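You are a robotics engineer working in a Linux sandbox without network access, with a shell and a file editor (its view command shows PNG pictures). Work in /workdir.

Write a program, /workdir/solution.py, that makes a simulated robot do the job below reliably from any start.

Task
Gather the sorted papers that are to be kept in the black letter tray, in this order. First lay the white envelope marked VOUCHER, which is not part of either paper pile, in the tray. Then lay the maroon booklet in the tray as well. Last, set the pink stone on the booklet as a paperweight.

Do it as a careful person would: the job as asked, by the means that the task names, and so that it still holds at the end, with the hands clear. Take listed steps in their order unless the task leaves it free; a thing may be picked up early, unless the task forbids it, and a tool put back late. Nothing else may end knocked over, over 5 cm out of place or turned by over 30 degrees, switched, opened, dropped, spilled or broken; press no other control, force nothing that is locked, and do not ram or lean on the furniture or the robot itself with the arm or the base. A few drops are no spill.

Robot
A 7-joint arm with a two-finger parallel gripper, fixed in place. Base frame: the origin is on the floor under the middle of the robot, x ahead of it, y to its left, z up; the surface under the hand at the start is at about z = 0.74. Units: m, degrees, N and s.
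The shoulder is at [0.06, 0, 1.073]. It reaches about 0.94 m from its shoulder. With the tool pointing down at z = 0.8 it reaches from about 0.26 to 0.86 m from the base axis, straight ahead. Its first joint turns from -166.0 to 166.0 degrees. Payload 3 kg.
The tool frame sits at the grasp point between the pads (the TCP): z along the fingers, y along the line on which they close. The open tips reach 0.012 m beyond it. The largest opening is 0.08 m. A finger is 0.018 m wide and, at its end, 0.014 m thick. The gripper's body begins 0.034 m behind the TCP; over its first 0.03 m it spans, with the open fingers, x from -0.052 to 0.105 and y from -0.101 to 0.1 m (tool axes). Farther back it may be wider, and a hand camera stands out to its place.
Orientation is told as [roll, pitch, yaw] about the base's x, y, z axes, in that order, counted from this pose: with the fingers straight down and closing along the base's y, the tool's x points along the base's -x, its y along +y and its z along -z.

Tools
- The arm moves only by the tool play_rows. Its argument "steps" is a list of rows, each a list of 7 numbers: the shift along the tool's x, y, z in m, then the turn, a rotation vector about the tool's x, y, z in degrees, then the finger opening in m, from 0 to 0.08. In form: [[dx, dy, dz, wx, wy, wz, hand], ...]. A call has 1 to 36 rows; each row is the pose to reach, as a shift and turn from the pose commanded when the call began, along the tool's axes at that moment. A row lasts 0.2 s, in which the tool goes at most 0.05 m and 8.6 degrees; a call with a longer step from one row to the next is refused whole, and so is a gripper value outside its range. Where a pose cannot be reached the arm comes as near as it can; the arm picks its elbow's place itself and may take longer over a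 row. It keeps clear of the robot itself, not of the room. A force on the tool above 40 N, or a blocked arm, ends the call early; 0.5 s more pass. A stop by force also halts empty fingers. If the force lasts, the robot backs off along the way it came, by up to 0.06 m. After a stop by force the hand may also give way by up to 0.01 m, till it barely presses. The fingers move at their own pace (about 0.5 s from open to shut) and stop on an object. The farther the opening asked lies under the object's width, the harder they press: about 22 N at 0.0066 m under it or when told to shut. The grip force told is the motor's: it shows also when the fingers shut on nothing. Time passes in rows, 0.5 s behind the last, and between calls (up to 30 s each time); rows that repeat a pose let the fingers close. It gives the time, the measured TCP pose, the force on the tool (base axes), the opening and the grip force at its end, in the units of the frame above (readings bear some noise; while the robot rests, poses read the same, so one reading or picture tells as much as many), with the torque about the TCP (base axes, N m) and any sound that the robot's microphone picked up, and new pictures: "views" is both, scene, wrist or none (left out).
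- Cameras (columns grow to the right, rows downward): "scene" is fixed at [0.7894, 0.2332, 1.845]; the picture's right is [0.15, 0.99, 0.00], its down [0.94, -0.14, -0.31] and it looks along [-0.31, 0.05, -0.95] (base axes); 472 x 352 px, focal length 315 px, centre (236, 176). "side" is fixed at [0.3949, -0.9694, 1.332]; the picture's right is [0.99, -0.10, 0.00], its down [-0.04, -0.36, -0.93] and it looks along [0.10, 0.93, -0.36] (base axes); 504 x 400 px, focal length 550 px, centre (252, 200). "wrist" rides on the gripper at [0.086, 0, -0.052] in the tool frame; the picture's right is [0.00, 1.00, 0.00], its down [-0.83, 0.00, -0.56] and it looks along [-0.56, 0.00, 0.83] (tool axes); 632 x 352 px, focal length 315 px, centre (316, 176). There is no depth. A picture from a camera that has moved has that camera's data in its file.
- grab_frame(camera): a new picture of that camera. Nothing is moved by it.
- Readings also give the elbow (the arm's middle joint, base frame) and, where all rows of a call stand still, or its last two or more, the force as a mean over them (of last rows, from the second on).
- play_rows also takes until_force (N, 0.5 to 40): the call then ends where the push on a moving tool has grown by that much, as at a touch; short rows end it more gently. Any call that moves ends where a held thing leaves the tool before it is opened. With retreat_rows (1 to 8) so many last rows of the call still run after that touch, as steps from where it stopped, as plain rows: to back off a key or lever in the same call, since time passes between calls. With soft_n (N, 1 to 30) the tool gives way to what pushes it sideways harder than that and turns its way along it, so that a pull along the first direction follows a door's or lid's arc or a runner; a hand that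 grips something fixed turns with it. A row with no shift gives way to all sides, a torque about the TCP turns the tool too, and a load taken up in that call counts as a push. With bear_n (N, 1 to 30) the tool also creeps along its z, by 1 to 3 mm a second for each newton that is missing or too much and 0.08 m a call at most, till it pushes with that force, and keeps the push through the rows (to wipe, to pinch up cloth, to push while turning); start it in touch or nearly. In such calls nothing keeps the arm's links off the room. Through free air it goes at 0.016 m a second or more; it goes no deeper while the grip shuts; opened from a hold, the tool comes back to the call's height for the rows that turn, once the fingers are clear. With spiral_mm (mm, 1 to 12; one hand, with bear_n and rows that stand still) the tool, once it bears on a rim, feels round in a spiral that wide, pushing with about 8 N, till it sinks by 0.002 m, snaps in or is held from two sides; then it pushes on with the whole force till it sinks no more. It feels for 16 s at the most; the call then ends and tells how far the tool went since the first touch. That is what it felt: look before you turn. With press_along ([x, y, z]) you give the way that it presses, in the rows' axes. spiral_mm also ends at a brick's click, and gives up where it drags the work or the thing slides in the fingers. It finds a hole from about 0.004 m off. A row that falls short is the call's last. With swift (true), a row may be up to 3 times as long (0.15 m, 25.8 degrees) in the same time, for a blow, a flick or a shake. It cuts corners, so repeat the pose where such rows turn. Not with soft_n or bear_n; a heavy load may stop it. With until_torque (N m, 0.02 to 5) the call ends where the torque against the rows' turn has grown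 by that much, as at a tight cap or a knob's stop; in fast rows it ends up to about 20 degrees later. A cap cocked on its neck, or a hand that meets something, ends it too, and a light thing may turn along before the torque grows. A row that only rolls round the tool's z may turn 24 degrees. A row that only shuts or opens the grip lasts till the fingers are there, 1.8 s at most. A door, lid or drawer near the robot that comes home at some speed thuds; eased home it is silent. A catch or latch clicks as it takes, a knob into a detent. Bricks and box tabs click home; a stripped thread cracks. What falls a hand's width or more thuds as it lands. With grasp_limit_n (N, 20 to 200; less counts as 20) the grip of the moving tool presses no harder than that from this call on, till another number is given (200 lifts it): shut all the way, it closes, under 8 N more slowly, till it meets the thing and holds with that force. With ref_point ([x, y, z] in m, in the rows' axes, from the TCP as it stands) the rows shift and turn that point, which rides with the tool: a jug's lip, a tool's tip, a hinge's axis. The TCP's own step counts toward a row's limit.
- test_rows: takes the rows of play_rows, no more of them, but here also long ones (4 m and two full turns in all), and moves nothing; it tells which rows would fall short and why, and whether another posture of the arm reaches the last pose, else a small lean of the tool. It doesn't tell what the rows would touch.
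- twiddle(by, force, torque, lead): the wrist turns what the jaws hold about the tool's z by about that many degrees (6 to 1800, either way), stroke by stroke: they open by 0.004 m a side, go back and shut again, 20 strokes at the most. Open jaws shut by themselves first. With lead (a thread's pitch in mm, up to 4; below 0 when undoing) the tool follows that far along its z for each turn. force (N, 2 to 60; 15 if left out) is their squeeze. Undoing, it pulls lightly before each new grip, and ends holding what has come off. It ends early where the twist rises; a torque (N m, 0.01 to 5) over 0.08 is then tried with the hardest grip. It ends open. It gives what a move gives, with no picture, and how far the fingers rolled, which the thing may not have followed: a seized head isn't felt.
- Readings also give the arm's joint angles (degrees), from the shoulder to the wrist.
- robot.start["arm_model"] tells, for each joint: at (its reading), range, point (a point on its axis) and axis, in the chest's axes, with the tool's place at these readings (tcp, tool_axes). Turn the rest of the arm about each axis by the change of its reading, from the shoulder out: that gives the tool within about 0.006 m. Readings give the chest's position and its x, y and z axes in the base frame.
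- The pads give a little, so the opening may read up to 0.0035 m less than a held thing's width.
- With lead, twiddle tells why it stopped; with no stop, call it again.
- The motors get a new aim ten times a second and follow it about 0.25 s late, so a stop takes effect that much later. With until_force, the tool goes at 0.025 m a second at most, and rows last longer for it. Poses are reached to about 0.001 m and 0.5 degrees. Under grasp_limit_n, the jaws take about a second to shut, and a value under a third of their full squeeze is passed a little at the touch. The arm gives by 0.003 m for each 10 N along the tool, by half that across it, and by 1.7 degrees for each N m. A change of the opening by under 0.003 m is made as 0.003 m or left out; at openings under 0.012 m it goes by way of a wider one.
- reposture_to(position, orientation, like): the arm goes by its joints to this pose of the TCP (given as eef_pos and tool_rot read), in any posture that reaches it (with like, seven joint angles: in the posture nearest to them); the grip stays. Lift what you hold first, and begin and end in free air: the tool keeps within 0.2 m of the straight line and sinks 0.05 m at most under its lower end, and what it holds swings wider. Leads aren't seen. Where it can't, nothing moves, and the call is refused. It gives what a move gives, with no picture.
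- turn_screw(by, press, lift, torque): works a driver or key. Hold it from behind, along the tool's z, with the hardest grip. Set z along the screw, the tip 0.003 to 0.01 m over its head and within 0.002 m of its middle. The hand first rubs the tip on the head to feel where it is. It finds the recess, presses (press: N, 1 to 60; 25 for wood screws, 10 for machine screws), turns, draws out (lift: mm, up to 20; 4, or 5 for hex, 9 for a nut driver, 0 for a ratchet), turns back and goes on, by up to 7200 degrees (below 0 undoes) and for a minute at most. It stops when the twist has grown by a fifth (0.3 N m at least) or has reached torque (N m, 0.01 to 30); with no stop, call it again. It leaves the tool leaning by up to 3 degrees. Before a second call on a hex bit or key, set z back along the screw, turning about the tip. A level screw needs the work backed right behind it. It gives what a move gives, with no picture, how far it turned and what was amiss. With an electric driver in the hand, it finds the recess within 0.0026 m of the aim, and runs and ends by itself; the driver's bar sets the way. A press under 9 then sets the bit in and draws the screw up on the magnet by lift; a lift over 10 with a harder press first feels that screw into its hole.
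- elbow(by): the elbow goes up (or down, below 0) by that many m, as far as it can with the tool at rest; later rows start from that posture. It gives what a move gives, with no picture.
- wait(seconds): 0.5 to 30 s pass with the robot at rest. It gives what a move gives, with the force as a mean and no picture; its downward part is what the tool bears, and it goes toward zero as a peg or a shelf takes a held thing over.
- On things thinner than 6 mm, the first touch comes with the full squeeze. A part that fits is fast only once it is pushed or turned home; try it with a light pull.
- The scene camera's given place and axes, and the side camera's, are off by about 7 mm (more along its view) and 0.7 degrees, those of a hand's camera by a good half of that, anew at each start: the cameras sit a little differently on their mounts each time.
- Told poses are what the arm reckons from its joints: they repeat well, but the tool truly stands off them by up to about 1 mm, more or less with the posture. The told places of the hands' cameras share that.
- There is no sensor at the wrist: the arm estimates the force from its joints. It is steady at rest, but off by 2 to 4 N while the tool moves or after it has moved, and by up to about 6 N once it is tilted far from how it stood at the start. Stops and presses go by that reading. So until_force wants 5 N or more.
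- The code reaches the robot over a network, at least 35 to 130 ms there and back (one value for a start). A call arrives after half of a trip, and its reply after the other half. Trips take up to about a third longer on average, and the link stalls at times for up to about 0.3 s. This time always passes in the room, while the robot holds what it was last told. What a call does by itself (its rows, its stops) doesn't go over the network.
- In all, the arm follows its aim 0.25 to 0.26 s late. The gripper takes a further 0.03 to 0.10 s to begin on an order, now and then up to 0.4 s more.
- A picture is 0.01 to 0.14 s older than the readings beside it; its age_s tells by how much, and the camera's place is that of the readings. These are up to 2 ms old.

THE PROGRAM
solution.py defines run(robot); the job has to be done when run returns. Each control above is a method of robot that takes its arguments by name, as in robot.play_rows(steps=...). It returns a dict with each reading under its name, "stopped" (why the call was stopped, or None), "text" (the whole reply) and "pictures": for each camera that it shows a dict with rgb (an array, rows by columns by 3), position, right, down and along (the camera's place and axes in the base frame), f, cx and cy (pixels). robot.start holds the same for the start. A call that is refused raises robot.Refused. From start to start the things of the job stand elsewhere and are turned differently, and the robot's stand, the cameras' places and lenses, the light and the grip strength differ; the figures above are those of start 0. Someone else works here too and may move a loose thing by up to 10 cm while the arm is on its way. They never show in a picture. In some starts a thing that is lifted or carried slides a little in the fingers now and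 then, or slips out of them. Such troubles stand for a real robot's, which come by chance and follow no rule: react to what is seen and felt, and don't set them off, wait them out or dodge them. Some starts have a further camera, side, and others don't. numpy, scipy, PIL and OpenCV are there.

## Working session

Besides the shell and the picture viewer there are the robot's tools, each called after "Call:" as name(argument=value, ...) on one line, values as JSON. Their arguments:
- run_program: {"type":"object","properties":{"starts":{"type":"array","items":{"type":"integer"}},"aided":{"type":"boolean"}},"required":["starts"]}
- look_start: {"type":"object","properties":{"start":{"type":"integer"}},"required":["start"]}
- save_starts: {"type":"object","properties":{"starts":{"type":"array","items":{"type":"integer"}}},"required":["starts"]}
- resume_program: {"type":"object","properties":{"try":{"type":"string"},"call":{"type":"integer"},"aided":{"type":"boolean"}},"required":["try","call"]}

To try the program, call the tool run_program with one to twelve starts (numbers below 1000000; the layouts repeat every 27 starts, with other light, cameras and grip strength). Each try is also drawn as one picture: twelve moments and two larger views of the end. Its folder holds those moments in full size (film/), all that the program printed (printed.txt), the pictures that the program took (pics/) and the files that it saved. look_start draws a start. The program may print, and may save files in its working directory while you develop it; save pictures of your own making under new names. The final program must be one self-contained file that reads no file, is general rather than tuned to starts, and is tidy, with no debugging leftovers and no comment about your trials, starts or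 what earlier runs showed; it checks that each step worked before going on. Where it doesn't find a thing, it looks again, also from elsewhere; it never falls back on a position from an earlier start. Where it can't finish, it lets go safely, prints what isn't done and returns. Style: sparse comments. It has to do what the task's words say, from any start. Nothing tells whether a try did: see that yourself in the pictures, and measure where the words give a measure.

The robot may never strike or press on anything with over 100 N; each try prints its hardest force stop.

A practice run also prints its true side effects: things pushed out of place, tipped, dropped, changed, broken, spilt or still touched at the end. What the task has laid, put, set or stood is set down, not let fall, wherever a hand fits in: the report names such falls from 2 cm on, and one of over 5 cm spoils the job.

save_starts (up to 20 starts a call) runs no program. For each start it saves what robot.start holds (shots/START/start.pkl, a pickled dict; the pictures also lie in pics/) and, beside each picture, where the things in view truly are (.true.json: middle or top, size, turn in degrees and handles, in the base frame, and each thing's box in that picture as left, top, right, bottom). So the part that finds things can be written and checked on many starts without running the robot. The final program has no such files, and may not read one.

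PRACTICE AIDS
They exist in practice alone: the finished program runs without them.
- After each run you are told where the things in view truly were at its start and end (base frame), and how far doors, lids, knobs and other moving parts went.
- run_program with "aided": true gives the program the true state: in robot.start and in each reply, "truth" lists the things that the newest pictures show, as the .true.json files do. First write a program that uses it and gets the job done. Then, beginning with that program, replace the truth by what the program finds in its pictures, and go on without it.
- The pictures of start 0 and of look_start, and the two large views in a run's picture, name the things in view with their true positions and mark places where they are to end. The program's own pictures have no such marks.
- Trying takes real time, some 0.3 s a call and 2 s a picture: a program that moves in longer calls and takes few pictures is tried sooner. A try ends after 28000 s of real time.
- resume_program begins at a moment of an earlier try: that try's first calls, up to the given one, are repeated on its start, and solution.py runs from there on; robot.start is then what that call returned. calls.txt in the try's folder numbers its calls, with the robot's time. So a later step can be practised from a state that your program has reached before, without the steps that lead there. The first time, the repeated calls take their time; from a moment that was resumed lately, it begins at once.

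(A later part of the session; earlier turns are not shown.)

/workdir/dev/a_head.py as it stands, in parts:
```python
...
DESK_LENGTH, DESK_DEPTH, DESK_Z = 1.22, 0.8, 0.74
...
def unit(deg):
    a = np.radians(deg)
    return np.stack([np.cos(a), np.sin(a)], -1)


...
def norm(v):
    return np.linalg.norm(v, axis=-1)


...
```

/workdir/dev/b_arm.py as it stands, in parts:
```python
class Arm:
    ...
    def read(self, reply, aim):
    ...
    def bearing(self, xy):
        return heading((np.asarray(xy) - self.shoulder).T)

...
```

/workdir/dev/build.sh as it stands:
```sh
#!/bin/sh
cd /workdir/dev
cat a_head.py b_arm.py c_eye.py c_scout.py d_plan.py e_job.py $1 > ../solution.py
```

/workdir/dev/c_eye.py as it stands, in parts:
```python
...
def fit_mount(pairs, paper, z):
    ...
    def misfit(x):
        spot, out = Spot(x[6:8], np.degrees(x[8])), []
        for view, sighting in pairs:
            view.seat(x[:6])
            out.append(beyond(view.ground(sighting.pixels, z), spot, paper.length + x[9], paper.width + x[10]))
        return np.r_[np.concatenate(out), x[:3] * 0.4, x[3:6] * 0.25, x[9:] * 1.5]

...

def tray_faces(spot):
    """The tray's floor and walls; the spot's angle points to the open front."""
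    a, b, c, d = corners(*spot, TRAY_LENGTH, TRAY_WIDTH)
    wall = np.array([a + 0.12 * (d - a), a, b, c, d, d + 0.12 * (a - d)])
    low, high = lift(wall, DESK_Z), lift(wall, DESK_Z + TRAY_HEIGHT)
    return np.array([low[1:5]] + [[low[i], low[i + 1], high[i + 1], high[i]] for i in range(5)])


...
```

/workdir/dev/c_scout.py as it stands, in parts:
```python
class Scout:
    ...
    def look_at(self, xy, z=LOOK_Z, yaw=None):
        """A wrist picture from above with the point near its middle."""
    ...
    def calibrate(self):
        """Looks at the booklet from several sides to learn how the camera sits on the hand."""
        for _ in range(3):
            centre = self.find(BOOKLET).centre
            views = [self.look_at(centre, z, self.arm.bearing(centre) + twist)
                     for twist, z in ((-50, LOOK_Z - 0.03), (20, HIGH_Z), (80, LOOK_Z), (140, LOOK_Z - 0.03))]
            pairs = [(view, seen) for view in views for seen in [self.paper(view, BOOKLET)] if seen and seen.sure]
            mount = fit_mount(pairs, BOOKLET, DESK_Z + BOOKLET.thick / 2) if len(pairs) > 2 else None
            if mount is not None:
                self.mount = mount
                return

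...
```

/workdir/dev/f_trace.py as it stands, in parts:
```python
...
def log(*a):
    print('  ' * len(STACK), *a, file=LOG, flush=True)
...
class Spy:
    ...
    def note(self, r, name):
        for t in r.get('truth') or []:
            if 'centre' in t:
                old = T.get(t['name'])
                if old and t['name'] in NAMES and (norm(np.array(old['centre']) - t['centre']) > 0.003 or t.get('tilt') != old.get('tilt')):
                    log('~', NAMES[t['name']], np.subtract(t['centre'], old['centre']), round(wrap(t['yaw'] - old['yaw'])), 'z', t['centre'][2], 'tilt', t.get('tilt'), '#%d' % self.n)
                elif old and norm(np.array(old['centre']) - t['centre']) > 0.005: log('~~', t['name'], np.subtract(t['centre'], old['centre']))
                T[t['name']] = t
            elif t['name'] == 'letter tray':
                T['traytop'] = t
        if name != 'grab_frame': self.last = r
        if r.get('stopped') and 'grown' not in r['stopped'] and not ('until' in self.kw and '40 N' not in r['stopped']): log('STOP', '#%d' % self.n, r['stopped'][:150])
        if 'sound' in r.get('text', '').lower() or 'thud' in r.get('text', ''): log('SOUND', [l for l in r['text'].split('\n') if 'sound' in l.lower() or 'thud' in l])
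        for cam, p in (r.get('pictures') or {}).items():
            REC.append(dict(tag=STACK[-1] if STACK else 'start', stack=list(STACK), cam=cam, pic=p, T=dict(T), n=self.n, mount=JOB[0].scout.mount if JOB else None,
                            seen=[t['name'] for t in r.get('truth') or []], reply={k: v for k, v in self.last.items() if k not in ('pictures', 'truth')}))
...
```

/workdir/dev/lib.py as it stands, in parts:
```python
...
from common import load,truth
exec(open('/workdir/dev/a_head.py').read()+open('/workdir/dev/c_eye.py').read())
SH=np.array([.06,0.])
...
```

```bash
cd /workdir && cat runs/011_start8/log.txt | cut -c1-170; grep -h -E "calibrate|survey|find_tray|find_stone|STOP|SOUND|_stone" runs/011_start{11,26}/log.txt | cut -c1-170; grep -h "find " runs/011_start{11,26}/log.txt | cut -c1-120
```

```text
   ~~ black pen [ 0.014 -0.003 -0.003]
   ~~ black pen [-0.014  0.003  0.003]
   ~~ black pen [ 0.014 -0.003 -0.003]
       ~~ black pen [-0.014  0.003  0.003]
     find booklet -> [0.266 0.179] 34 err [-3.  -3.1] 0.3 pics 2 #9
     ~~ black pen [ 0.014 -0.003 -0.003]
     ~~ black pen [0.012 0.016 0.   ]
     ~~ black pen [-0.026 -0.013  0.003]
     ~~ black pen [ 0.014 -0.003 -0.003]
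     ~~ black pen [0.012 0.016 0.   ]
     ~~ black pen [-0.026 -0.013  0.003]
     ~~ black pen [ 0.014 -0.003 -0.003]
     ~~ black pen [0.012 0.016 0.   ]
     ~~ black pen [-0.026 -0.013  0.003]
     ~~ black pen [ 0.014 -0.003 -0.003]
     ~~ black pen [0.012 0.016 0.   ]
   calibrate -> None [ 2.594 -0.645  2.229] [ 0.574  0.213 -0.013] pics 6 #18
     ~~ black pen [-0.026 -0.013  0.003]
     ~~ black pen [ 0.014 -0.003 -0.003]
     ~~ black pen [0.012 0.016 0.   ]
   find_tray -> [-0.112  0.168] -87 err [0.8 4.2] 0.0 pics 2 #21
 survey -> None desk yaw -45.28 stone uv [-1.047  0.453] #21
   ~~ black pen [-0.026 -0.013  0.003]
   ~~ black pen [ 0.014 -0.003 -0.003]
   ~~ black pen [0.012 0.016 0.   ]
   ~~ black pen [-0.026 -0.013  0.003]
   ~~ black pen [ 0.014 -0.003 -0.003]
   ~~ black pen [0.012 0.016 0.   ]
 find envelope -> [0.483 0.17 ] -50 err [-0.7 -0.4] -0.2 pics 1 #24
 stroke  envelope [0.514 0.125]
   ~~ black pen [-0.026 -0.013  0.003]
   ~~ black pen [ 0.014 -0.003 -0.003]
   ~~ black pen [0.012 0.016 0.   ]
   ~~ black pen [-0.026 -0.013  0.003]
   ~~ black pen [ 0.014 -0.003 -0.003]
   ~~ black pen [0.012 0.016 0.   ]
     ~~ black pen [-0.026 -0.013  0.003]
     ~~ black pen [ 0.014 -0.003 -0.003]
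     ~~ black pen [0.012 0.016 0.   ]
   ~~ black pen [-0.026 -0.013  0.003]
   ~~ black pen [ 0.014 -0.003 -0.003]
   ~~ black pen [0.012 0.016 0.   ]
   ~~ black pen [-0.026 -0.013  0.003]
   ~~ black pen [ 0.014 -0.003 -0.003]
   ~~ black pen [0.012 0.016 0.   ]
   ~~ black pen [-0.026 -0.013  0.003]
   ~~ black pen [ 0.014 -0.003 -0.003]
   ~~ black pen [0.012 0.016 0.   ]
   ~ envelope [-0.005 -0.035  0.   ] 0 z 0.741 tilt 0 #31
   ~~ black pen [-0.026 -0.013  0.003]
   ~~ black pen [ 0.014 -0.003 -0.003]
   ~~ black pen [0.012 0.016 0.   ]
   ~~ black pen [-0.026 -0.013  0.003]
   ~~ black pen [ 0.014 -0.003 -0.003]
   ~~ black pen [0.012 0.016 0.   ]
   ~~ black pen [-0.026 -0.013  0.003]
   ~~ black pen [ 0.014 -0.003 -0.003]
   ~~ black pen [0.012 0.016 0.   ]
   ~~ black pen [-0.026 -0.013  0.003]
   ~~ black pen [ 0.014 -0.003 -0.003]
   ~~ black pen [0.012 0.016 0.   ]
 find envelope -> [0.506 0.141] -50 err [-0.5 -0.4] -0.1 pics 1 #34
 stroke  envelope [0.506 0.141] 49.856
   ~~ black pen [-0.026 -0.013  0.003]
   ~~ black pen [ 0.014 -0.003 -0.003]
   ~~ black pen [0.012 0.016 0.   ]
     ~~ black pen [-0.026 -0.013  0.003]
     ~~ black pen [ 0.014 -0.003 -0.003]
     ~~ black pen [0.012 0.016 0.   ]
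   ~~ black pen [-0.026 -0.013  0.003]
   ~~ black pen [ 0.014 -0.003 -0.003]
   ~~ black pen [0.012 0.016 0.   ]
   ~~ black pen [-0.026 -0.013  0.003]
   ~~ black pen [ 0.014 -0.003 -0.003]
   ~~ black pen [0.012 0.016 0.   ]
   ~~ black pen [-0.026 -0.013  0.003]
   ~~ black pen [ 0.014 -0.003 -0.003]
   ~~ black pen [0.012 0.016 0.   ]
   ~ envelope [0.008 0.001 0.   ] 35 z 0.741 tilt 0 #40
   ~~ black pen [-0.026 -0.013  0.003]
   ~~ black pen [ 0.014 -0.003 -0.003]
   ~~ black pen [0.012 0.016 0.   ]
   ~~ black pen [-0.026 -0.013  0.003]
   ~~ black pen [ 0.014 -0.003 -0.003]
   ~~ black pen [0.012 0.016 0.   ]
   ~~ black pen [-0.026 -0.013  0.003]
   ~~ black pen [ 0.014 -0.003 -0.003]
   ~~ black pen [0.012 0.016 0.   ]
   ~~ black pen [-0.026 -0.013  0.003]
   ~~ black pen [ 0.014 -0.003 -0.003]
   ~~ black pen [0.012 0.016 0.   ]
 find envelope -> [0.51  0.149] -15 err [-0.7 -1.1] -0.0 pics 1 #43
 stroke  envelope [0.51  0.149] 14.737
   ~~ black pen [-0.026 -0.013  0.003]
   ~~ black pen [ 0.014 -0.003 -0.003]
   ~~ black pen [0.012 0.016 0.   ]
     ~~ black pen [-0.026 -0.013  0.003]
     ~~ black pen [ 0.014 -0.003 -0.003]
     ~~ black pen [0.012 0.016 0.   ]
   ~~ black pen [-0.026 -0.013  0.003]
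   ~~ black pen [ 0.014 -0.003 -0.003]
   ~~ black pen [0.012 0.016 0.   ]
   ~~ black pen [-0.026 -0.013  0.003]
   ~~ black pen [ 0.014 -0.003 -0.003]
   ~~ black pen [0.012 0.016 0.   ]
   ~~ black pen [-0.026 -0.013  0.003]
   ~~ black pen [ 0.014 -0.003 -0.003]
   ~~ black pen [0.012 0.016 0.   ]
   ~ envelope [ 0.001 -0.005  0.   ] 13 z 0.741 tilt 0 #49
   ~~ black pen [-0.026 -0.013  0.003]
   ~~ black pen [ 0.014 -0.003 -0.003]
   ~~ black pen [0.012 0.016 0.   ]
   ~~ black pen [-0.026 -0.013  0.003]
   ~~ black pen [ 0.014 -0.003 -0.003]
   ~~ black pen [0.012 0.016 0.   ]
   ~~ black pen [-0.026 -0.013  0.003]
   ~~ black pen [ 0.014 -0.003 -0.003]
   ~~ black pen [0.012 0.016 0.   ]
   ~~ black pen [-0.026 -0.013  0.003]
   ~~ black pen [ 0.014 -0.003 -0.003]
   ~~ black pen [0.012 0.016 0.   ]
 find envelope -> [0.515 0.149] -2 err [ 0.1 -0.3] 0.1 pics 1 #52
 stroke  envelope [0.494 0.023]
   ~~ black pen [-0.026 -0.013  0.003]
   ~~ black pen [ 0.014 -0.003 -0.003]
   ~~ black pen [0.012 0.016 0.   ]
     ~~ black pen [-0.026 -0.013  0.003]
     ~~ black pen [ 0.014 -0.003 -0.003]
     ~~ black pen [0.012 0.016 0.   ]
   ~~ black pen [-0.026 -0.013  0.003]
   ~~ black pen [ 0.014 -0.003 -0.003]
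   ~~ black pen [0.012 0.016 0.   ]
   ~~ black pen [-0.026 -0.013  0.003]
   ~~ black pen [ 0.014 -0.003 -0.003]
   ~~ black pen [0.012 0.016 0.   ]
   ~~ black pen [-0.026 -0.013  0.003]
   ~~ black pen [ 0.014 -0.003 -0.003]
   ~~ black pen [0.012 0.016 0.   ]
   ~ envelope [-0.08  -0.061  0.   ] -1 z 0.741 tilt 0 #58
   ~~ black pen [-0.026 -0.013  0.003]
 find envelope -> [0.502 0.05 ] -2 err [-0.7 -0.2] 0.5 pics 1 #61
 stroke  envelope [0.502 0.015]
   ~~ black pen [ 0.014 -0.003 -0.003]
     ~~ black pen [-0.014  0.003  0.003]
     ~~ black pen [ 0.014 -0.003 -0.003]
   ~~ black pen [-0.014  0.003  0.003]
   ~~ black pen [ 0.014 -0.003 -0.003]
   ~~ black pen [0.012 0.016 0.   ]
   ~~ black pen [-0.026 -0.013  0.003]
   ~~ black pen [ 0.014 -0.003 -0.003]
   ~~ black pen [0.012 0.016 0.   ]
   ~~ black pen [-0.026 -0.013  0.003]
   ~~ black pen [ 0.014 -0.003 -0.003]
   ~~ black pen [0.012 0.016 0.   ]
   ~ envelope [-0.016 -0.017  0.   ] 1 z 0.741 tilt 0 #67
   ~~ black pen [-0.026 -0.013  0.003]
 find envelope -> [0.503 0.027] -2 err [0.6 1.1] -0.4 pics 1 #70
 stroke  envelope [0.503 0.015]
   ~ envelope [-0.005 -0.005  0.   ] -1 z 0.741 tilt 0 #76
 find envelope -> [0.504 0.019] -2 err [0.3 1. ] 0.5 pics 1 #79
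   ~ envelope [0.088 0.081 0.073] 0 z 0.816 tilt 45 #85
   ~~ black pen [ 0.014 -0.003 -0.003]
   ~~ black pen [0.012 0.016 0.   ]
 take envelope -> 0.011 w 0.001 q [-26.  30.  12. 118.  79.  32. -39.] #85
   ~ envelope [-0.394  0.357  0.058] 156 z 0.874 tilt 45 #86
   ~ envelope [-0.06   0.063  0.   ] 30 z 0.874 tilt 45 #87
   ~ envelope [ 0.     0.    -0.092] 0 z 0.782 tilt 45 #88
   ~ envelope [ 0.002  0.001 -0.006] 0 z 0.776 tilt 40 #89
   ~ envelope [ 0.003  0.003 -0.006] 0 z 0.77 tilt 31 #90
   ~ envelope [ 0.002  0.003 -0.007] 0 z 0.763 tilt 22 #91
   ~ envelope [ 0.002  0.001 -0.009] 0 z 0.754 tilt 11 #92
   ~ envelope [-0.001  0.001 -0.009] 1 z 0.745 tilt 0 #93
 lay envelope -> True w 0.0801 q [ 18.  28.  41. 116.  -7.  87. -72.] #94
 find envelope -> [-0.109  0.123] 4 err [ 0.4 -0.7] -0.5 pics 1 #97
 find booklet -> [0.263 0.18 ] 35 err [-0.8 -1. ] 0.3 pics 1 #99
 stroke  booklet [0.263 0.18 ] -34.600
   ~~ black pen [-0.026 -0.013  0.003]
   ~~ black pen [ 0.014 -0.003 -0.003]
   ~~ black pen [0.012 0.016 0.   ]
     ~~ black pen [-0.026 -0.013  0.003]
     ~~ black pen [ 0.014 -0.003 -0.003]
     ~~ black pen [0.012 0.016 0.   ]
   ~~ black pen [-0.026 -0.013  0.003]
   ~~ black pen [ 0.014 -0.003 -0.003]
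   ~~ black pen [0.012 0.016 0.   ]
   ~~ black pen [-0.026 -0.013  0.003]
   ~~ black pen [ 0.014 -0.003 -0.003]
   ~~ black pen [0.012 0.016 0.   ]
   ~~ black pen [-0.026 -0.013  0.003]
   ~~ black pen [ 0.014 -0.003 -0.003]
   ~~ black pen [0.012 0.016 0.   ]
   ~~ black pen [-0.026 -0.013  0.003]
   ~~ black pen [ 0.014 -0.003 -0.003]
   ~~ black pen [0.012 0.016 0.   ]
   ~~ black pen [-0.026 -0.013  0.003]
   ~~ black pen [ 0.014 -0.003 -0.003]
   ~~ black pen [0.012 0.016 0.   ]
 find booklet -> [0.264 0.18 ] 0 err [-0.7 -1.5] 0.1 pics 1 #108
 stroke  booklet [0.494 0.025]
   ~~ black pen [-0.026 -0.013  0.003]
   ~~ black pen [ 0.014 -0.003 -0.003]
   ~~ black pen [0.012 0.016 0.   ]
     ~~ black pen [-0.026 -0.013  0.003]
     ~~ black pen [ 0.014 -0.003 -0.003]
     ~~ black pen [0.012 0.016 0.   ]
   ~~ black pen [-0.026 -0.013  0.003]
   ~~ black pen [ 0.014 -0.003 -0.003]
   ~~ black pen [0.012 0.016 0.   ]
   ~~ black pen [-0.026 -0.013  0.003]
   ~~ black pen [ 0.014 -0.003 -0.003]
   ~~ black pen [0.012 0.016 0.   ]
   ~~ black pen [-0.026 -0.013  0.003]
   ~~ black pen [ 0.014 -0.003 -0.003]
   ~~ black pen [0.012 0.016 0.   ]
   ~ booklet [ 0.053 -0.272  0.   ] 0 z 0.742 tilt 0 #114
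   ~~ black pen [-0.026 -0.013  0.003]
 find booklet -> [0.494 0.027] 1 err [0.3 0.6] 0.2 pics 1 #117
 stroke  booklet [0.494 0.017]
   ~ booklet [-0.005 -0.007  0.   ] 0 z 0.742 tilt 0 #124
 find booklet -> [0.496 0.018] 0 err [1. 0.] 0.2 pics 1 #127
   ~ booklet [0.084 0.084 0.075] 0 z 0.818 tilt 45 #133
   ~~ black pen [ 0.014 -0.003 -0.003]
   ~~ black pen [0.012 0.016 0.   ]
 take booklet -> 0.017 w 0.0035 q [-19.  29.   4. 119.  81.  36. -41.] #133
   ~ booklet [-0.4    0.357  0.057] 160 z 0.875 tilt 45 #134
   ~ booklet [-0.046  0.049 -0.001] 23 z 0.874 tilt 45 #135
   ~ booklet [-0.001 -0.001 -0.087] 0 z 0.787 tilt 45 #136
   ~ booklet [ 0.001  0.001 -0.006] 0 z 0.781 tilt 41 #137
   ~ booklet [ 0.002  0.002 -0.007] 0 z 0.774 tilt 32 #138
   ~ booklet [ 0.002  0.003 -0.006] 0 z 0.768 tilt 24 #139
   ~ booklet [ 0.002  0.001 -0.021] 0 z 0.747 tilt 0 #140
 lay booklet -> True w 0.0798 q [ 23.  26.  36. 116.  -5.  87. -74.] #142
 find booklet -> [-0.108  0.114] 3 err [-0.3  0.5] -0.3 pics 1 #145
   ~~ black pen [-0.506  0.758 -0.031]
 find_stone -> [-0.352  0.455] -86 err [ 1.9  0.5 -3.2] -1.2 pics 3 #151
 pick_stone [-0.352  0.455] -86 -> [  0.313   0.746   0.806   0.     10.    228.801] w 0.0651 q [  54.   63.   27.   67.  -37.   48. -140.] #157
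   ~ stone [-0.006 -0.02   0.075] 0 z 0.878 tilt 0 #158
   ~ stone [-0.065 -0.392  0.   ] -2 z 0.878 tilt 1 #159
   ~ stone [ 0.     0.001 -0.1  ] 0 z 0.778 tilt 1 #160
   ~ stone [ 0.    -0.001  0.   ] 0 z 0.778 tilt 0 #161
 set_stone [-0.352  0.455] -86 -> True w 0.0794 q [  15.   -2.   47.  168.   -3.    4. -163.] #162
 find booklet -> [-0.109  0.114] 3 err [-0.6  0.5] -0.5 pics 1 #167
   calibrate -> None [ 1.064 -2.783  2.544] [-0.116  0.143 -0.668] pics 6 #17
   find_tray -> [-0.093  0.207] -70 err [2.4 2.3] -0.7 pics 2 #20
 survey -> None desk yaw -45.66 stone uv [-1.052  0.449] #20
 find_stone -> [-0.357  0.45 ] 88 err [1.4 0.3 0.9] -7.2 pics 3 #159
 pick_stone [-0.357  0.45 ] 88 -> [  0.346   0.781   0.813   0.     25.    222.817] w 0.0645 q [  61.   65.   15.   63.  -40.   36. -128.] #165
 set_stone [-0.357  0.45 ] 88 -> True w 0.0801 q [  33.   11.    9.  142. -125.   -4.  -66.] #170
   calibrate -> None [ 1.526  1.716 -1.701] [0.352 0.536 0.064] pics 6 #16
   find_tray -> [0.066 0.127] -14 err [-3.2  2. ] -2.2 pics 2 #19
 survey -> None desk yaw -44.98 stone uv [-1.043  0.457] #19
 find_stone -> [-0.299  0.458] 90 err [ 1.2  1.1 -3.4] -5.3 pics 3 #136
 pick_stone [-0.299  0.458] 90 -> [  0.383   0.745   0.806   0.     20.    224.725] w 0.0657 q [  53.   63.   21.   67.  -40.   38. -135.] #142
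 set_stone [-0.299  0.458] 90 -> True w 0.0797 q [ 31.   9.  -1. 151. -94.  -2. -90.] #147
     find booklet -> [0.285 0.262] 80 err [ 2.2 -0. ] 0.2 pics 2 #9
 find envelope -> [0.454 0.166] -79 err [ 0.4 -0.5] -0.7 pics 1 #23
 find envelope -> [0.471 0.114] -79 err [ 0.4 -1.4] -0.7 pics 1 #33
 find envelope -> [0.479 0.124] -41 err [-0.7  0.1] -0.9 pics 1 #42
 find envelope -> [0.483 0.13 ] -2 err [-0.9  0.5] -0.3 pics 1 #51
 find envelope -> [0.493 0.046] -3 err [-1.7  0.6] -0.2 pics 1 #60
 find envelope -> [0.495 0.024] -2 err [0.1 1.1] -0.0 pics 1 #69
 find envelope -> [0.496 0.017] -3 err [-0.6 -0. ] -0.4 pics 1 #78
 find envelope -> [-0.077  0.167] 20 err [ 0.3 -0.6] -0.7 pics 1 #96
 find booklet -> [0.278 0.254] 80 err [-1.7 -1.2] -0.6 pics 1 #98
 find booklet -> [0.278 0.256] 26 err [-1.4  0.6] -0.1 pics 1 #107
 find booklet -> [0.28  0.257] 0 err [-0.7  0. ] -0.5 pics 1 #116
 find booklet -> [0.494 0.026] 1 err [-1.3  2.4] 0.2 pics 1 #125
 find booklet -> [0.494 0.018] 1 err [-0.8  1.4] 0.0 pics 1 #135
 find booklet -> [-0.076  0.159] 19 err [0.4 0.3] -0.9 pics 1 #153
 find booklet -> [-0.076  0.158] 19 err [ 0.8 -0.4] -0.5 pics 1 #174
     find booklet -> [0.377 0.228] 71 err [-4.4  0.4] 0.3 pics 2 #8
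 find envelope -> [0.619 0.2  ] 2 err [-2.5 -0.2] 0.2 pics 1 #21
 find envelope -> [0.519 0.041] -2 err [-0.5  0.6] -0.3 pics 1 #30
 find envelope -> [0.507 0.023] -2 err [-0.2  0.6] -0.2 pics 1 #39
 find envelope -> [0.504 0.018] -2 err [1.  0.9] 0.6 pics 1 #48
 find envelope -> [0.022 0.139] 76 err [ 0.3 -0.8] -0.1 pics 1 #64
 find booklet -> [0.376 0.234] 71 err [-0.7 -0.3] 0.2 pics 1 #67
 find booklet -> [0.424 0.147] 71 err [-0.6 -0.4] 0.2 pics 1 #76
 find booklet -> [0.425 0.15 ] 17 err [-1.1 -0.6] -0.3 pics 1 #85
 find booklet -> [0.427 0.151] 1 err [-0.6 -0. ] -0.1 pics 1 #94
 find booklet -> [0.498 0.027] 1 err [0.4 0.2] -0.3 pics 1 #103
 find booklet -> [0.5   0.019] 1 err [0.3 0.8] -0.2 pics 1 #113
 find booklet -> [0.015 0.141] 76 err [ 0.9 -0. ] 0.7 pics 1 #130
 find booklet -> [0.014 0.14 ] 75 err [-0.  -0.2] 0.3 pics 1 #151
```

```bash
cd /workdir && python3 - <<'E'
s=open('dev/f_trace.py').read()
s=s.replace("                elif old and norm(np.array(old['centre']) - t['centre']) > 0.005: log('~~', t['name'], np.subtract(t['centre'], old['centre']))\n","")
open('dev/f_trace.py','w').write(s)
s=open('dev/c_scout.py').read()
a=s.index("            views = [self.look_at(centre, z, self.arm"); b=s.index("            pairs = ")
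s=s[:a]+'''            views = []
            for twist, height, aside in ((-50, 0.19, 0.0), (10, 0.3, 0.12), (70, 0.25, -0.1), (140, 0.19, 0.0)):
                yaw = self.arm.bearing(centre) + twist
                views.append(self.look_at(centre + aside * unit(yaw + 90), DESK_Z + height, yaw))
'''+s[b:]
open('dev/c_scout.py','w').write(s)
s=open('dev/c_eye.py').read()
a=s.index("        return np.r_[np.concatenate(out)"); b=s.index("def tray_faces")
s=s[:a]+'''        return np.r_[np.concatenate(out), x[:3] * 0.6, x[3:6] * 0.5, x[9:] * 1.5]

    first = pairs[0][1].spot
    fit = optimize.least_squares(misfit, np.r_[np.zeros(6), first.centre, np.radians(first.angle), 0, 0])
    return fit.x[:6] if np.percentile(np.abs(fit.fun), 80) < 0.0018 and norm(fit.x[:3]) < 0.018 else None


'''+s[b:]
open('dev/c_eye.py','w').write(s)
E
dev/build.sh f_trace.py
cat > dev/sum.py <<'E'
import sys,glob,re,numpy as np
for d in sorted(glob.glob(sys.argv[1]),key=lambda d:(d.split('_')[0],int(d.split('start')[-1]))):
    L=open(d+'/log.txt').read().split('\n'); errs=[]; out=[]; cal=False; last=''
    for l in L:
        t=l.strip()
        if t.startswith('calibrate'): cal=True; out.append('cal '+' '.join(t.split()[3:-1]))
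        m=re.search(r'err \[(.*)\] (\S+) pics (\d+)',t)
        if m and cal:
            e=np.array(m[1].split(),float)
            if t.startswith('find '):
                errs.append([np.linalg.norm(e),abs(float(m[2]))])
                if int(m[3])>2 or errs[-1][0]>4: out.append(t)
            else: out.append(f"{t.split()[0][5:]} {e} {m[2]} p{m[3]}")
        elif t.startswith('find') and not m and cal and 0: out.append(t)
        if t.startswith('survey'): out.append(' '.join(t.split()[4:-1]))
        if t.startswith(('STOP','SOUND','still_there','let_go')) or '-> None w' in t or '-> False' in t: out.append('\n     '+t[:170]+'\n    ')
        if t.startswith('~ tray'): out.append('\n     '+t+'\n    ')
        if t.startswith('~'): last=t
    n=sum(l.strip().startswith('stroke') for l in L)
    print(d.split('/')[-1],'strokes',n,'maxerr',np.max(errs,0).round(1) if errs else '',' | '.join(re.sub(' +',' ',o) for o in out), open(d+'/printed.txt').read().strip()[:300])
E
```

```text
(no output)
```

Call:
run_program(starts=[41,42,43,44,45,46,47,48,49,50,51,52], aided=true)

```text
start 41: the program ran to its end; ended at 251 s after 154 calls; force stops 0; side effects: none; picture: runs/012_start41/film.png
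truly, at the start (base frame, m): voucher envelope middle [0.59, -0.024, 0.741], turned 147.0 degrees; letter tray top [0.382, 0.326, 0.744], turned -123.0 degrees; maroon booklet middle [0.677, 0.157, 0.742], turned 21.0 degrees; rose quartz stone middle [0.347, 0.782, 0.803], turned -40.0 degrees; letter tray middle [0.382, 0.326, 0.772], turned -123.0 degrees
truly, at the end (base frame, m): voucher envelope middle [0.347, 0.357, 0.745], turned -121.0 degrees; letter tray top [0.382, 0.326, 0.744], turned -123.0 degrees; maroon booklet middle [0.343, 0.36, 0.747], turned 150.0 degrees; rose quartz stone middle [0.346, 0.359, 0.778], turned -29.0 degrees; letter tray middle [0.382, 0.326, 0.772], turned -123.0 degrees; note sheet middle [0.453, 0.647, 0.74], its own corners [[0.365, 0.667, 0.74], [0.401, 0.574, 0.74], [0.541, 0.627, 0.74], [0.505, 0.721, 0.74]], 100% lying open
truly, parts that move: button of the front black pen slides from 0 (shut) to 6 (open) mm: -0 at the start, -0 to -0 on the way, -0 at the end; button of the side black pen slides from 0 (shut) to 6 (open) mm: -0 at the start, -0 to -0 on the way, -0 at the end; button of the rear black pen slides from 0 (shut) to 6 (open) mm: -0 at the start, -0 to -0 on the way, -0 at the end; button of the blue pen slides from 0 (shut) to 6 (open) mm: -0 at the start, -0 to -0 on the way, -0 at the end; top pages of the notebook turns from 0 (shut) to 178 (open) degrees: -0 at the start, -0 to -0 on the way, -0 at the end; near louvred closet door turns from 0 (shut) to 75 (open) degrees: 0 at the start, 0 to 0 on the way, 0 at the end

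start 42: the program ran to its end; ended at 265 s after 158 calls; force stops 0; side effects: none; picture: runs/012_start42/film.png
truly, at the start (base frame, m): voucher envelope middle [0.841, -0.085, 0.741], turned 149.0 degrees; letter tray top [0.445, 0.228, 0.744], turned -49.0 degrees; maroon booklet middle [0.652, 0.062, 0.742], turned -138.0 degrees; rose quartz stone middle [0.383, 0.746, 0.803], turned -40.0 degrees; letter tray middle [0.445, 0.228, 0.772], turned -49.0 degrees
truly, at the end (base frame, m): voucher envelope middle [0.41, 0.197, 0.745], turned -48.0 degrees; letter tray top [0.445, 0.228, 0.744], turned -49.0 degrees; maroon booklet middle [0.404, 0.194, 0.747], turned 42.0 degrees; rose quartz stone middle [0.401, 0.193, 0.778], turned -139.0 degrees; letter tray middle [0.445, 0.228, 0.772], turned -49.0 degrees
truly, parts that move: button of the front black pen slides from 0 (shut) to 6 (open) mm: -0 at the start, -0 to -0 on the way, -0 at the end; button of the rear black pen slides from 0 (shut) to 6 (open) mm: -0 at the start, -0 to -0 on the way, -0 at the end; button of the side black pen slides from 0 (shut) to 6 (open) mm: -0 at the start, -0 to -0 on the way, -0 at the end; button of the blue pen slides from 0 (shut) to 6 (open) mm: -0 at the start, -0 to -0 on the way, -0 at the end; top pages of the notebook turns from 0 (shut) to 178 (open) degrees: -0 at the start, -0 to -0 on the way, -0 at the end; near louvred closet door turns from 0 (shut) to 75 (open) degrees: 0 at the start, 0 to 0 on the way, 0 at the end

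start 43: the program ran to its end; ended at 314 s after 187 calls; force stops 0; side effects: none; picture: runs/012_start43/film.png
truly, at the start (base frame, m): voucher envelope middle [0.773, -0.159, 0.741], turned 58.0 degrees; letter tray top [0.381, 0.308, 0.744], turned -42.0 degrees; maroon booklet middle [0.603, 0.134, 0.742], turned 31.0 degrees; rose quartz stone middle [0.312, 0.746, 0.803], turned -40.0 degrees
truly, at the end (base frame, m): voucher envelope middle [0.349, 0.283, 0.745], turned -42.0 degrees; letter tray top [0.381, 0.308, 0.744], turned -42.0 degrees; maroon booklet middle [0.345, 0.276, 0.747], turned -132.0 degrees; rose quartz stone middle [0.342, 0.276, 0.778], turned -43.0 degrees; letter tray middle [0.381, 0.308, 0.772], turned -42.0 degrees; note sheet middle [0.418, 0.612, 0.74], its own corners [[0.33, 0.631, 0.74], [0.366, 0.538, 0.74], [0.506, 0.592, 0.74], [0.47, 0.685, 0.74]], 100% lying open
truly, parts that move: button of the front black pen slides from 0 (shut) to 6 (open) mm: -0 at the start, -0 to -0 on the way, -0 at the end; button of the rear black pen slides from 0 (shut) to 6 (open) mm: -0 at the start, -0 to -0 on the way, -0 at the end; button of the side black pen slides from 0 (shut) to 6 (open) mm: -0 at the start, -0 to -0 on the way, -0 at the end; button of the blue pen slides from 0 (shut) to 6 (open) mm: -0 at the start, -0 to -0 on the way, -0 at the end; top pages of the notebook turns from 0 (shut) to 178 (open) degrees: -0 at the start, -0 to -0 on the way, -0 at the end; near louvred closet door turns from 0 (shut) to 75 (open) degrees: 0 at the start, 0 to 0 on the way, 0 at the end

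start 44: the program ran to its end; ended at 301 s after 177 calls; force stops 0; side effects: none; picture: runs/012_start44/film.png
truly, at the start (base frame, m): voucher envelope middle [0.685, -0.039, 0.741], turned 178.0 degrees; letter tray top [0.347, 0.346, 0.744], turned 163.0 degrees; maroon booklet middle [0.516, 0.058, 0.742], turned 140.0 degrees; rose quartz stone middle [0.312, 0.746, 0.803], turned -40.0 degrees; navy box lid middle [0.219, 0.737, 0.759], turned -47.0 degrees; dried starfish middle [0.205, 0.762, 0.783], turned 3.0 degrees; letter tray middle [0.347, 0.346, 0.772], turned 163.0 degrees; note sheet middle [0.418, 0.612, 0.74], its own corners [[0.33, 0.632, 0.74], [0.366, 0.538, 0.74], [0.506, 0.592, 0.74], [0.47, 0.685, 0.74]], 100% lying open
truly, at the end (base frame, m): voucher envelope middle [0.337, 0.309, 0.745], turned -16.0 degrees; letter tray top [0.347, 0.346, 0.744], turned 163.0 degrees; maroon booklet middle [0.334, 0.301, 0.747], turned 74.0 degrees; rose quartz stone middle [0.332, 0.297, 0.778], turned -104.0 degrees; letter tray middle [0.347, 0.346, 0.772], turned 163.0 degrees; note sheet middle [0.418, 0.612, 0.74], its own corners [[0.33, 0.632, 0.74], [0.366, 0.538, 0.74], [0.506, 0.592, 0.74], [0.47, 0.685, 0.74]], 100% lying open
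truly, parts that move: button of the front black pen slides from 0 (shut) to 6 (open) mm: -0 at the start, -0 to -0 on the way, -0 at the end; button of the side black pen slides from 0 (shut) to 6 (open) mm: -0 at the start, -0 to -0 on the way, -0 at the end; button of the blue pen slides from 0 (shut) to 6 (open) mm: -0 at the start, -0 to -0 on the way, -0 at the end; top pages of the notebook turns from 0 (shut) to 178 (open) degrees: -0 at the start, -0 to -0 on the way, -0 at the end; near louvred closet door turns from 0 (shut) to 75 (open) degrees: 0 at the start, 0 to 0 on the way, 0 at the end

start 45: the program ran to its end; ended at 274 s after 161 calls; force stops 0; side effects: none; picture: runs/012_start45/film.png
truly, at the start (base frame, m): voucher envelope middle [0.817, 0.015, 0.741], turned 74.0 degrees; letter tray top [0.394, 0.367, 0.744], turned 137.0 degrees; maroon booklet middle [0.578, 0.111, 0.742], turned -174.0 degrees; rose quartz stone middle [0.347, 0.782, 0.803], turned -40.0 degrees; letter tray middle [0.394, 0.367, 0.772], turned 137.0 degrees
truly, at the end (base frame, m): voucher envelope middle [0.369, 0.335, 0.745], turned -43.0 degrees; letter tray top [0.394, 0.367, 0.744], turned 137.0 degrees; maroon booklet middle [0.361, 0.329, 0.747], turned 47.0 degrees; rose quartz stone middle [0.365, 0.325, 0.778], turned -40.0 degrees; letter tray middle [0.394, 0.367, 0.772], turned 137.0 degrees; note sheet middle [0.453, 0.647, 0.74], its own corners [[0.365, 0.667, 0.74], [0.401, 0.574, 0.74], [0.541, 0.627, 0.74], [0.505, 0.721, 0.74]], 100% lying open
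truly, parts that move: button of the front black pen slides from 0 (shut) to 6 (open) mm: -0 at the start, -0 to -0 on the way, -0 at the end; button of the rear black pen slides from 0 (shut) to 6 (open) mm: -0 at the start, -0 to -0 on the way, -0 at the end; button of the blue pen slides from 0 (shut) to 6 (open) mm: -0 at the start, -0 to -0 on the way, -0 at the end; button of the side black pen slides from 0 (shut) to 6 (open) mm: -0 at the start, -0 to -0 on the way, -0 at the end; top pages of the notebook turns from 0 (shut) to 178 (open) degrees: -0 at the start, -0 to -0 on the way, -0 at the end; near louvred closet door turns from 0 (shut) to 75 (open) degrees: 0 at the start, 0 to 0 on the way, 0 at the end

start 46: the program ran to its end; ended at 303 s after 175 calls; force stops 0; side effects: none; picture: runs/012_start46/film.png
truly, at the start (base frame, m): voucher envelope middle [0.801, -0.069, 0.741], turned -159.0 degrees; letter tray top [0.356, 0.353, 0.744], turned 140.0 degrees; maroon booklet middle [0.545, 0.084, 0.742], turned -44.0 degrees; rose quartz stone middle [0.383, 0.746, 0.803], turned -40.0 degrees; navy box lid middle [0.29, 0.737, 0.759], turned -47.0 degrees; dried starfish middle [0.276, 0.762, 0.783], turned 3.0 degrees; letter tray middle [0.356, 0.353, 0.772], turned 140.0 degrees; note sheet middle [0.489, 0.612, 0.74], its own corners [[0.401, 0.631, 0.74], [0.437, 0.538, 0.74], [0.577, 0.592, 0.74], [0.541, 0.685, 0.74]], 100% lying open
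truly, at the end (base frame, m): voucher envelope middle [0.329, 0.325, 0.745], turned -39.0 degrees; letter tray top [0.356, 0.353, 0.744], turned 140.0 degrees; maroon booklet middle [0.326, 0.321, 0.747], turned -129.0 degrees; rose quartz stone middle [0.322, 0.32, 0.778], turned -121.0 degrees; letter tray middle [0.356, 0.353, 0.772], turned 140.0 degrees
truly, parts that move: button of the front black pen slides from 0 (shut) to 6 (open) mm: -0 at the start, -0 to -0 on the way, -0 at the end; button of the side black pen slides from 0 (shut) to 6 (open) mm: -0 at the start, -0 to -0 on the way, -0 at the end; button of the blue pen slides from 0 (shut) to 6 (open) mm: -0 at the start, -0 to -0 on the way, -0 at the end; top pages of the notebook turns from 0 (shut) to 178 (open) degrees: -0 at the start, -0 to -0 on the way, -0 at the end; near louvred closet door turns from 0 (shut) to 75 (open) degrees: 0 at the start, 0 to 0 on the way, 0 at the end

start 47: the program ran to its end; ended at 249 s after 143 calls; force stops 0; side effects: none; picture: runs/012_start47/film.png
truly, at the start (base frame, m): voucher envelope middle [0.736, -0.002, 0.741], turned 140.0 degrees; letter tray top [0.41, 0.339, 0.744], turned -45.0 degrees; maroon booklet middle [0.577, 0.132, 0.742], turned 28.0 degrees; rose quartz stone middle [0.312, 0.746, 0.803], turned -40.0 degrees; letter tray middle [0.41, 0.339, 0.772], turned -45.0 degrees
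truly, at the end (base frame, m): voucher envelope middle [0.378, 0.311, 0.745], turned -44.0 degrees; letter tray top [0.41, 0.339, 0.744], turned -45.0 degrees; maroon booklet middle [0.373, 0.306, 0.747], turned -134.0 degrees; rose quartz stone middle [0.376, 0.303, 0.778], turned -41.0 degrees; letter tray middle [0.41, 0.339, 0.772], turned -45.0 degrees; note sheet middle [0.418, 0.612, 0.74], its own corners [[0.33, 0.631, 0.74], [0.366, 0.538, 0.74], [0.506, 0.592, 0.74], [0.47, 0.685, 0.74]], 100% lying open
truly, parts that move: button of the front black pen slides from 0 (shut) to 6 (open) mm: -0 at the start, -0 to -0 on the way, -0 at the end; button of the rear black pen slides from 0 (shut) to 6 (open) mm: -0 at the start, -0 to -0 on the way, -0 at the end; button of the blue pen slides from 0 (shut) to 6 (open) mm: -0 at the start, -0 to -0 on the way, -0 at the end; button of the side black pen slides from 0 (shut) to 6 (open) mm: -0 at the start, -0 to -0 on the way, -0 at the end; top pages of the notebook turns from 0 (shut) to 178 (open) degrees: -0 at the start, -0 to -0 on the way, -0 at the end; near louvred closet door turns from 0 (shut) to 75 (open) degrees: 0 at the start, 0 to 0 on the way, 0 at the end

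start 48: the program ran to its end; ended at 332 s after 199 calls; force stops 0; side effects: rose quartz tipped; picture: runs/012_start48/film.png
truly, at the start (base frame, m): voucher envelope middle [0.887, -0.102, 0.741], turned -33.0 degrees; letter tray top [0.443, 0.261, 0.744], turned 129.0 degrees; maroon booklet middle [0.651, 0.012, 0.742], turned 68.0 degrees; rose quartz stone middle [0.383, 0.746, 0.803], turned -40.0 degrees
truly, at the end (base frame, m): voucher envelope middle [0.401, 0.223, 0.745], turned 128.0 degrees; letter tray top [0.443, 0.261, 0.744], turned 129.0 degrees; maroon booklet middle [0.396, 0.22, 0.747], turned -142.0 degrees; rose quartz stone middle [0.389, 0.227, 0.777], turned 122.0 degrees; letter tray middle [0.443, 0.261, 0.772], turned 129.0 degrees
truly, parts that move: button of the front black pen slides from 0 (shut) to 6 (open) mm: -0 at the start, -0 to -0 on the way, -0 at the end; button of the side black pen slides from 0 (shut) to 6 (open) mm: -0 at the start, -0 to -0 on the way, -0 at the end; button of the blue pen slides from 0 (shut) to 6 (open) mm: -0 at the start, -0 to -0 on the way, -0 at the end; top pages of the notebook turns from 0 (shut) to 178 (open) degrees: -0 at the start, -0 to -0 on the way, -0 at the end; near louvred closet door turns from 0 (shut) to 75 (open) degrees: 0 at the start, 0 to 0 on the way, 0 at the end

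start 49: the program ran to its end; ended at 338 s after 184 calls; force stops 0; side effects: none; picture: runs/012_start49/film.png
truly, at the start (base frame, m): voucher envelope middle [0.363, -0.401, 0.741], turned -24.0 degrees; letter tray top [0.444, 0.048, 0.744], turned -69.0 degrees; maroon booklet middle [0.495, -0.252, 0.742], turned 89.0 degrees; rose quartz stone middle [0.698, 0.307, 0.803], turned -85.0 degrees; letter tray middle [0.444, 0.048, 0.773], turned -69.0 degrees
truly, at the end (base frame, m): voucher envelope middle [0.404, 0.032, 0.745], turned 112.0 degrees; letter tray top [0.444, 0.048, 0.744], turned -69.0 degrees; maroon booklet middle [0.399, 0.031, 0.747], turned -158.0 degrees; rose quartz stone middle [0.397, 0.032, 0.778], turned -85.0 degrees; letter tray middle [0.444, 0.048, 0.772], turned -69.0 degrees; note sheet middle [0.678, 0.137, 0.74], its own corners [[0.63, 0.213, 0.74], [0.589, 0.122, 0.74], [0.726, 0.06, 0.74], [0.767, 0.152, 0.74]], 100% lying open; navy box lid middle [0.626, 0.366, 0.759], turned -92.0 degrees
truly, parts that move: button of the front black pen slides from 0 (shut) to 6 (open) mm: -0 at the start, -0 to -0 on the way, -0 at the end; button of the side black pen slides from 0 (shut) to 6 (open) mm: -0 at the start, -0 to -0 on the way, -0 at the end; button of the blue pen slides from 0 (shut) to 6 (open) mm: -0 at the start, -0 to -0 on the way, -0 at the end; near louvred closet door turns from 0 (shut) to 75 (open) degrees: 0 at the start, 0 to 0 on the way, 0 at the end

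start 50: the program ran to its end; ended at 297 s after 174 calls; force stops 0; side effects: none; picture: runs/012_start50/film.png
truly, at the start (base frame, m): voucher envelope middle [0.753, -0.145, 0.741], turned -10.0 degrees; letter tray top [0.482, 0.269, 0.744], turned -48.0 degrees; maroon booklet middle [0.627, 0.056, 0.742], turned 139.0 degrees; rose quartz stone middle [0.312, 0.746, 0.803], turned -40.0 degrees
truly, at the end (base frame, m): voucher envelope middle [0.453, 0.245, 0.745], turned 132.0 degrees; letter tray top [0.482, 0.269, 0.744], turned -48.0 degrees; maroon booklet middle [0.447, 0.24, 0.747], turned 41.0 degrees; rose quartz stone middle [0.445, 0.24, 0.778], turned -50.0 degrees; letter tray middle [0.482, 0.269, 0.772], turned -48.0 degrees
truly, parts that move: button of the front black pen slides from 0 (shut) to 6 (open) mm: -0 at the start, -0 to -0 on the way, -0 at the end; button of the rear black pen slides from 0 (shut) to 6 (open) mm: -0 at the start, -0 to -0 on the way, -0 at the end; button of the side black pen slides from 0 (shut) to 6 (open) mm: -0 at the start, -0 to -0 on the way, -0 at the end; button of the blue pen slides from 0 (shut) to 6 (open) mm: -0 at the start, -0 to -0 on the way, -0 at the end; top pages of the notebook turns from 0 (shut) to 178 (open) degrees: -0 at the start, -0 to -0 on the way, -0 at the end; closet side desk drawer slides from 0 (shut) to 300 (open) mm: 0 at the start, 0 to 0 on the way, 0 at the end; near louvred closet door turns from 0 (shut) to 75 (open) degrees: 0 at the start, 0 to 0 on the way, 0 at the end

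start 51: the program ran to its end; ended at 235 s after 139 calls; force stops 0; side effects: none; picture: runs/012_start51/film.png
truly, at the start (base frame, m): voucher envelope middle [0.697, -0.109, 0.741], turned -64.0 degrees; letter tray top [0.393, 0.328, 0.744], turned -58.0 degrees; maroon booklet middle [0.766, 0.063, 0.742], turned -131.0 degrees; rose quartz stone middle [0.383, 0.746, 0.803], turned -40.0 degrees; letter tray middle [0.393, 0.328, 0.772], turned -58.0 degrees; navy box lid middle [0.289, 0.737, 0.759], turned -47.0 degrees; dried starfish middle [0.275, 0.762, 0.783], turned 3.0 degrees
truly, at the end (base frame, m): voucher envelope middle [0.356, 0.306, 0.745], turned 121.0 degrees; letter tray top [0.393, 0.328, 0.744], turned -58.0 degrees; maroon booklet middle [0.35, 0.304, 0.747], turned 32.0 degrees; rose quartz stone middle [0.355, 0.298, 0.778], turned -55.0 degrees; letter tray middle [0.393, 0.328, 0.772], turned -58.0 degrees
truly, parts that move: button of the front black pen slides from 0 (shut) to 6 (open) mm: -0 at the start, -0 to -0 on the way, -0 at the end; button of the rear black pen slides from 0 (shut) to 6 (open) mm: -0 at the start, -0 to -0 on the way, -0 at the end; button of the side black pen slides from 0 (shut) to 6 (open) mm: -0 at the start, -0 to -0 on the way, -0 at the end; button of the blue pen slides from 0 (shut) to 6 (open) mm: -0 at the start, -0 to -0 on the way, -0 at the end; top pages of the notebook turns from 0 (shut) to 178 (open) degrees: -0 at the start, -0 to -0 on the way, -0 at the end; near louvred closet door turns from 0 (shut) to 75 (open) degrees: 0 at the start, 0 to 0 on the way, 0 at the end

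start 52: the program ran to its end; ended at 212 s after 123 calls; force stops 0; side effects: none; picture: runs/012_start52/film.png
truly, at the start (base frame, m): voucher envelope middle [0.801, -0.172, 0.741], turned 130.0 degrees; letter tray top [0.348, 0.303, 0.744], turned -84.0 degrees; maroon booklet middle [0.589, 0.054, 0.742], turned 42.0 degrees; rose quartz stone middle [0.348, 0.711, 0.803], turned -40.0 degrees; letter tray middle [0.348, 0.303, 0.772], turned -84.0 degrees
truly, at the end (base frame, m): voucher envelope middle [0.304, 0.301, 0.745], turned -84.0 degrees; letter tray top [0.348, 0.303, 0.744], turned -84.0 degrees; maroon booklet middle [0.299, 0.299, 0.747], turned -174.0 degrees; rose quartz stone middle [0.3, 0.298, 0.778], turned -43.0 degrees; letter tray middle [0.348, 0.303, 0.772], turned -84.0 degrees; note sheet middle [0.454, 0.576, 0.74], its own corners [[0.366, 0.596, 0.74], [0.402, 0.503, 0.74], [0.542, 0.557, 0.74], [0.506, 0.65, 0.74]], 100% lying open
truly, parts that move: button of the front black pen slides from 0 (shut) to 6 (open) mm: -0 at the start, -0 to -0 on the way, -0 at the end; button of the side black pen slides from 0 (shut) to 6 (open) mm: -0 at the start, -0 to -0 on the way, -0 at the end; button of the rear black pen slides from 0 (shut) to 6 (open) mm: -0 at the start, -0 to -0 on the way, -0 at the end; button of the blue pen slides from 0 (shut) to 6 (open) mm: -0 at the start, -0 to -0 on the way, -0 at the end; top pages of the notebook turns from 0 (shut) to 178 (open) degrees: -0 at the start, -0 to -0 on the way, -0 at the end; near louvred closet door turns from 0 (shut) to 75 (open) degrees: 0 at the start, 0 to 0 on the way, 0 at the end
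```

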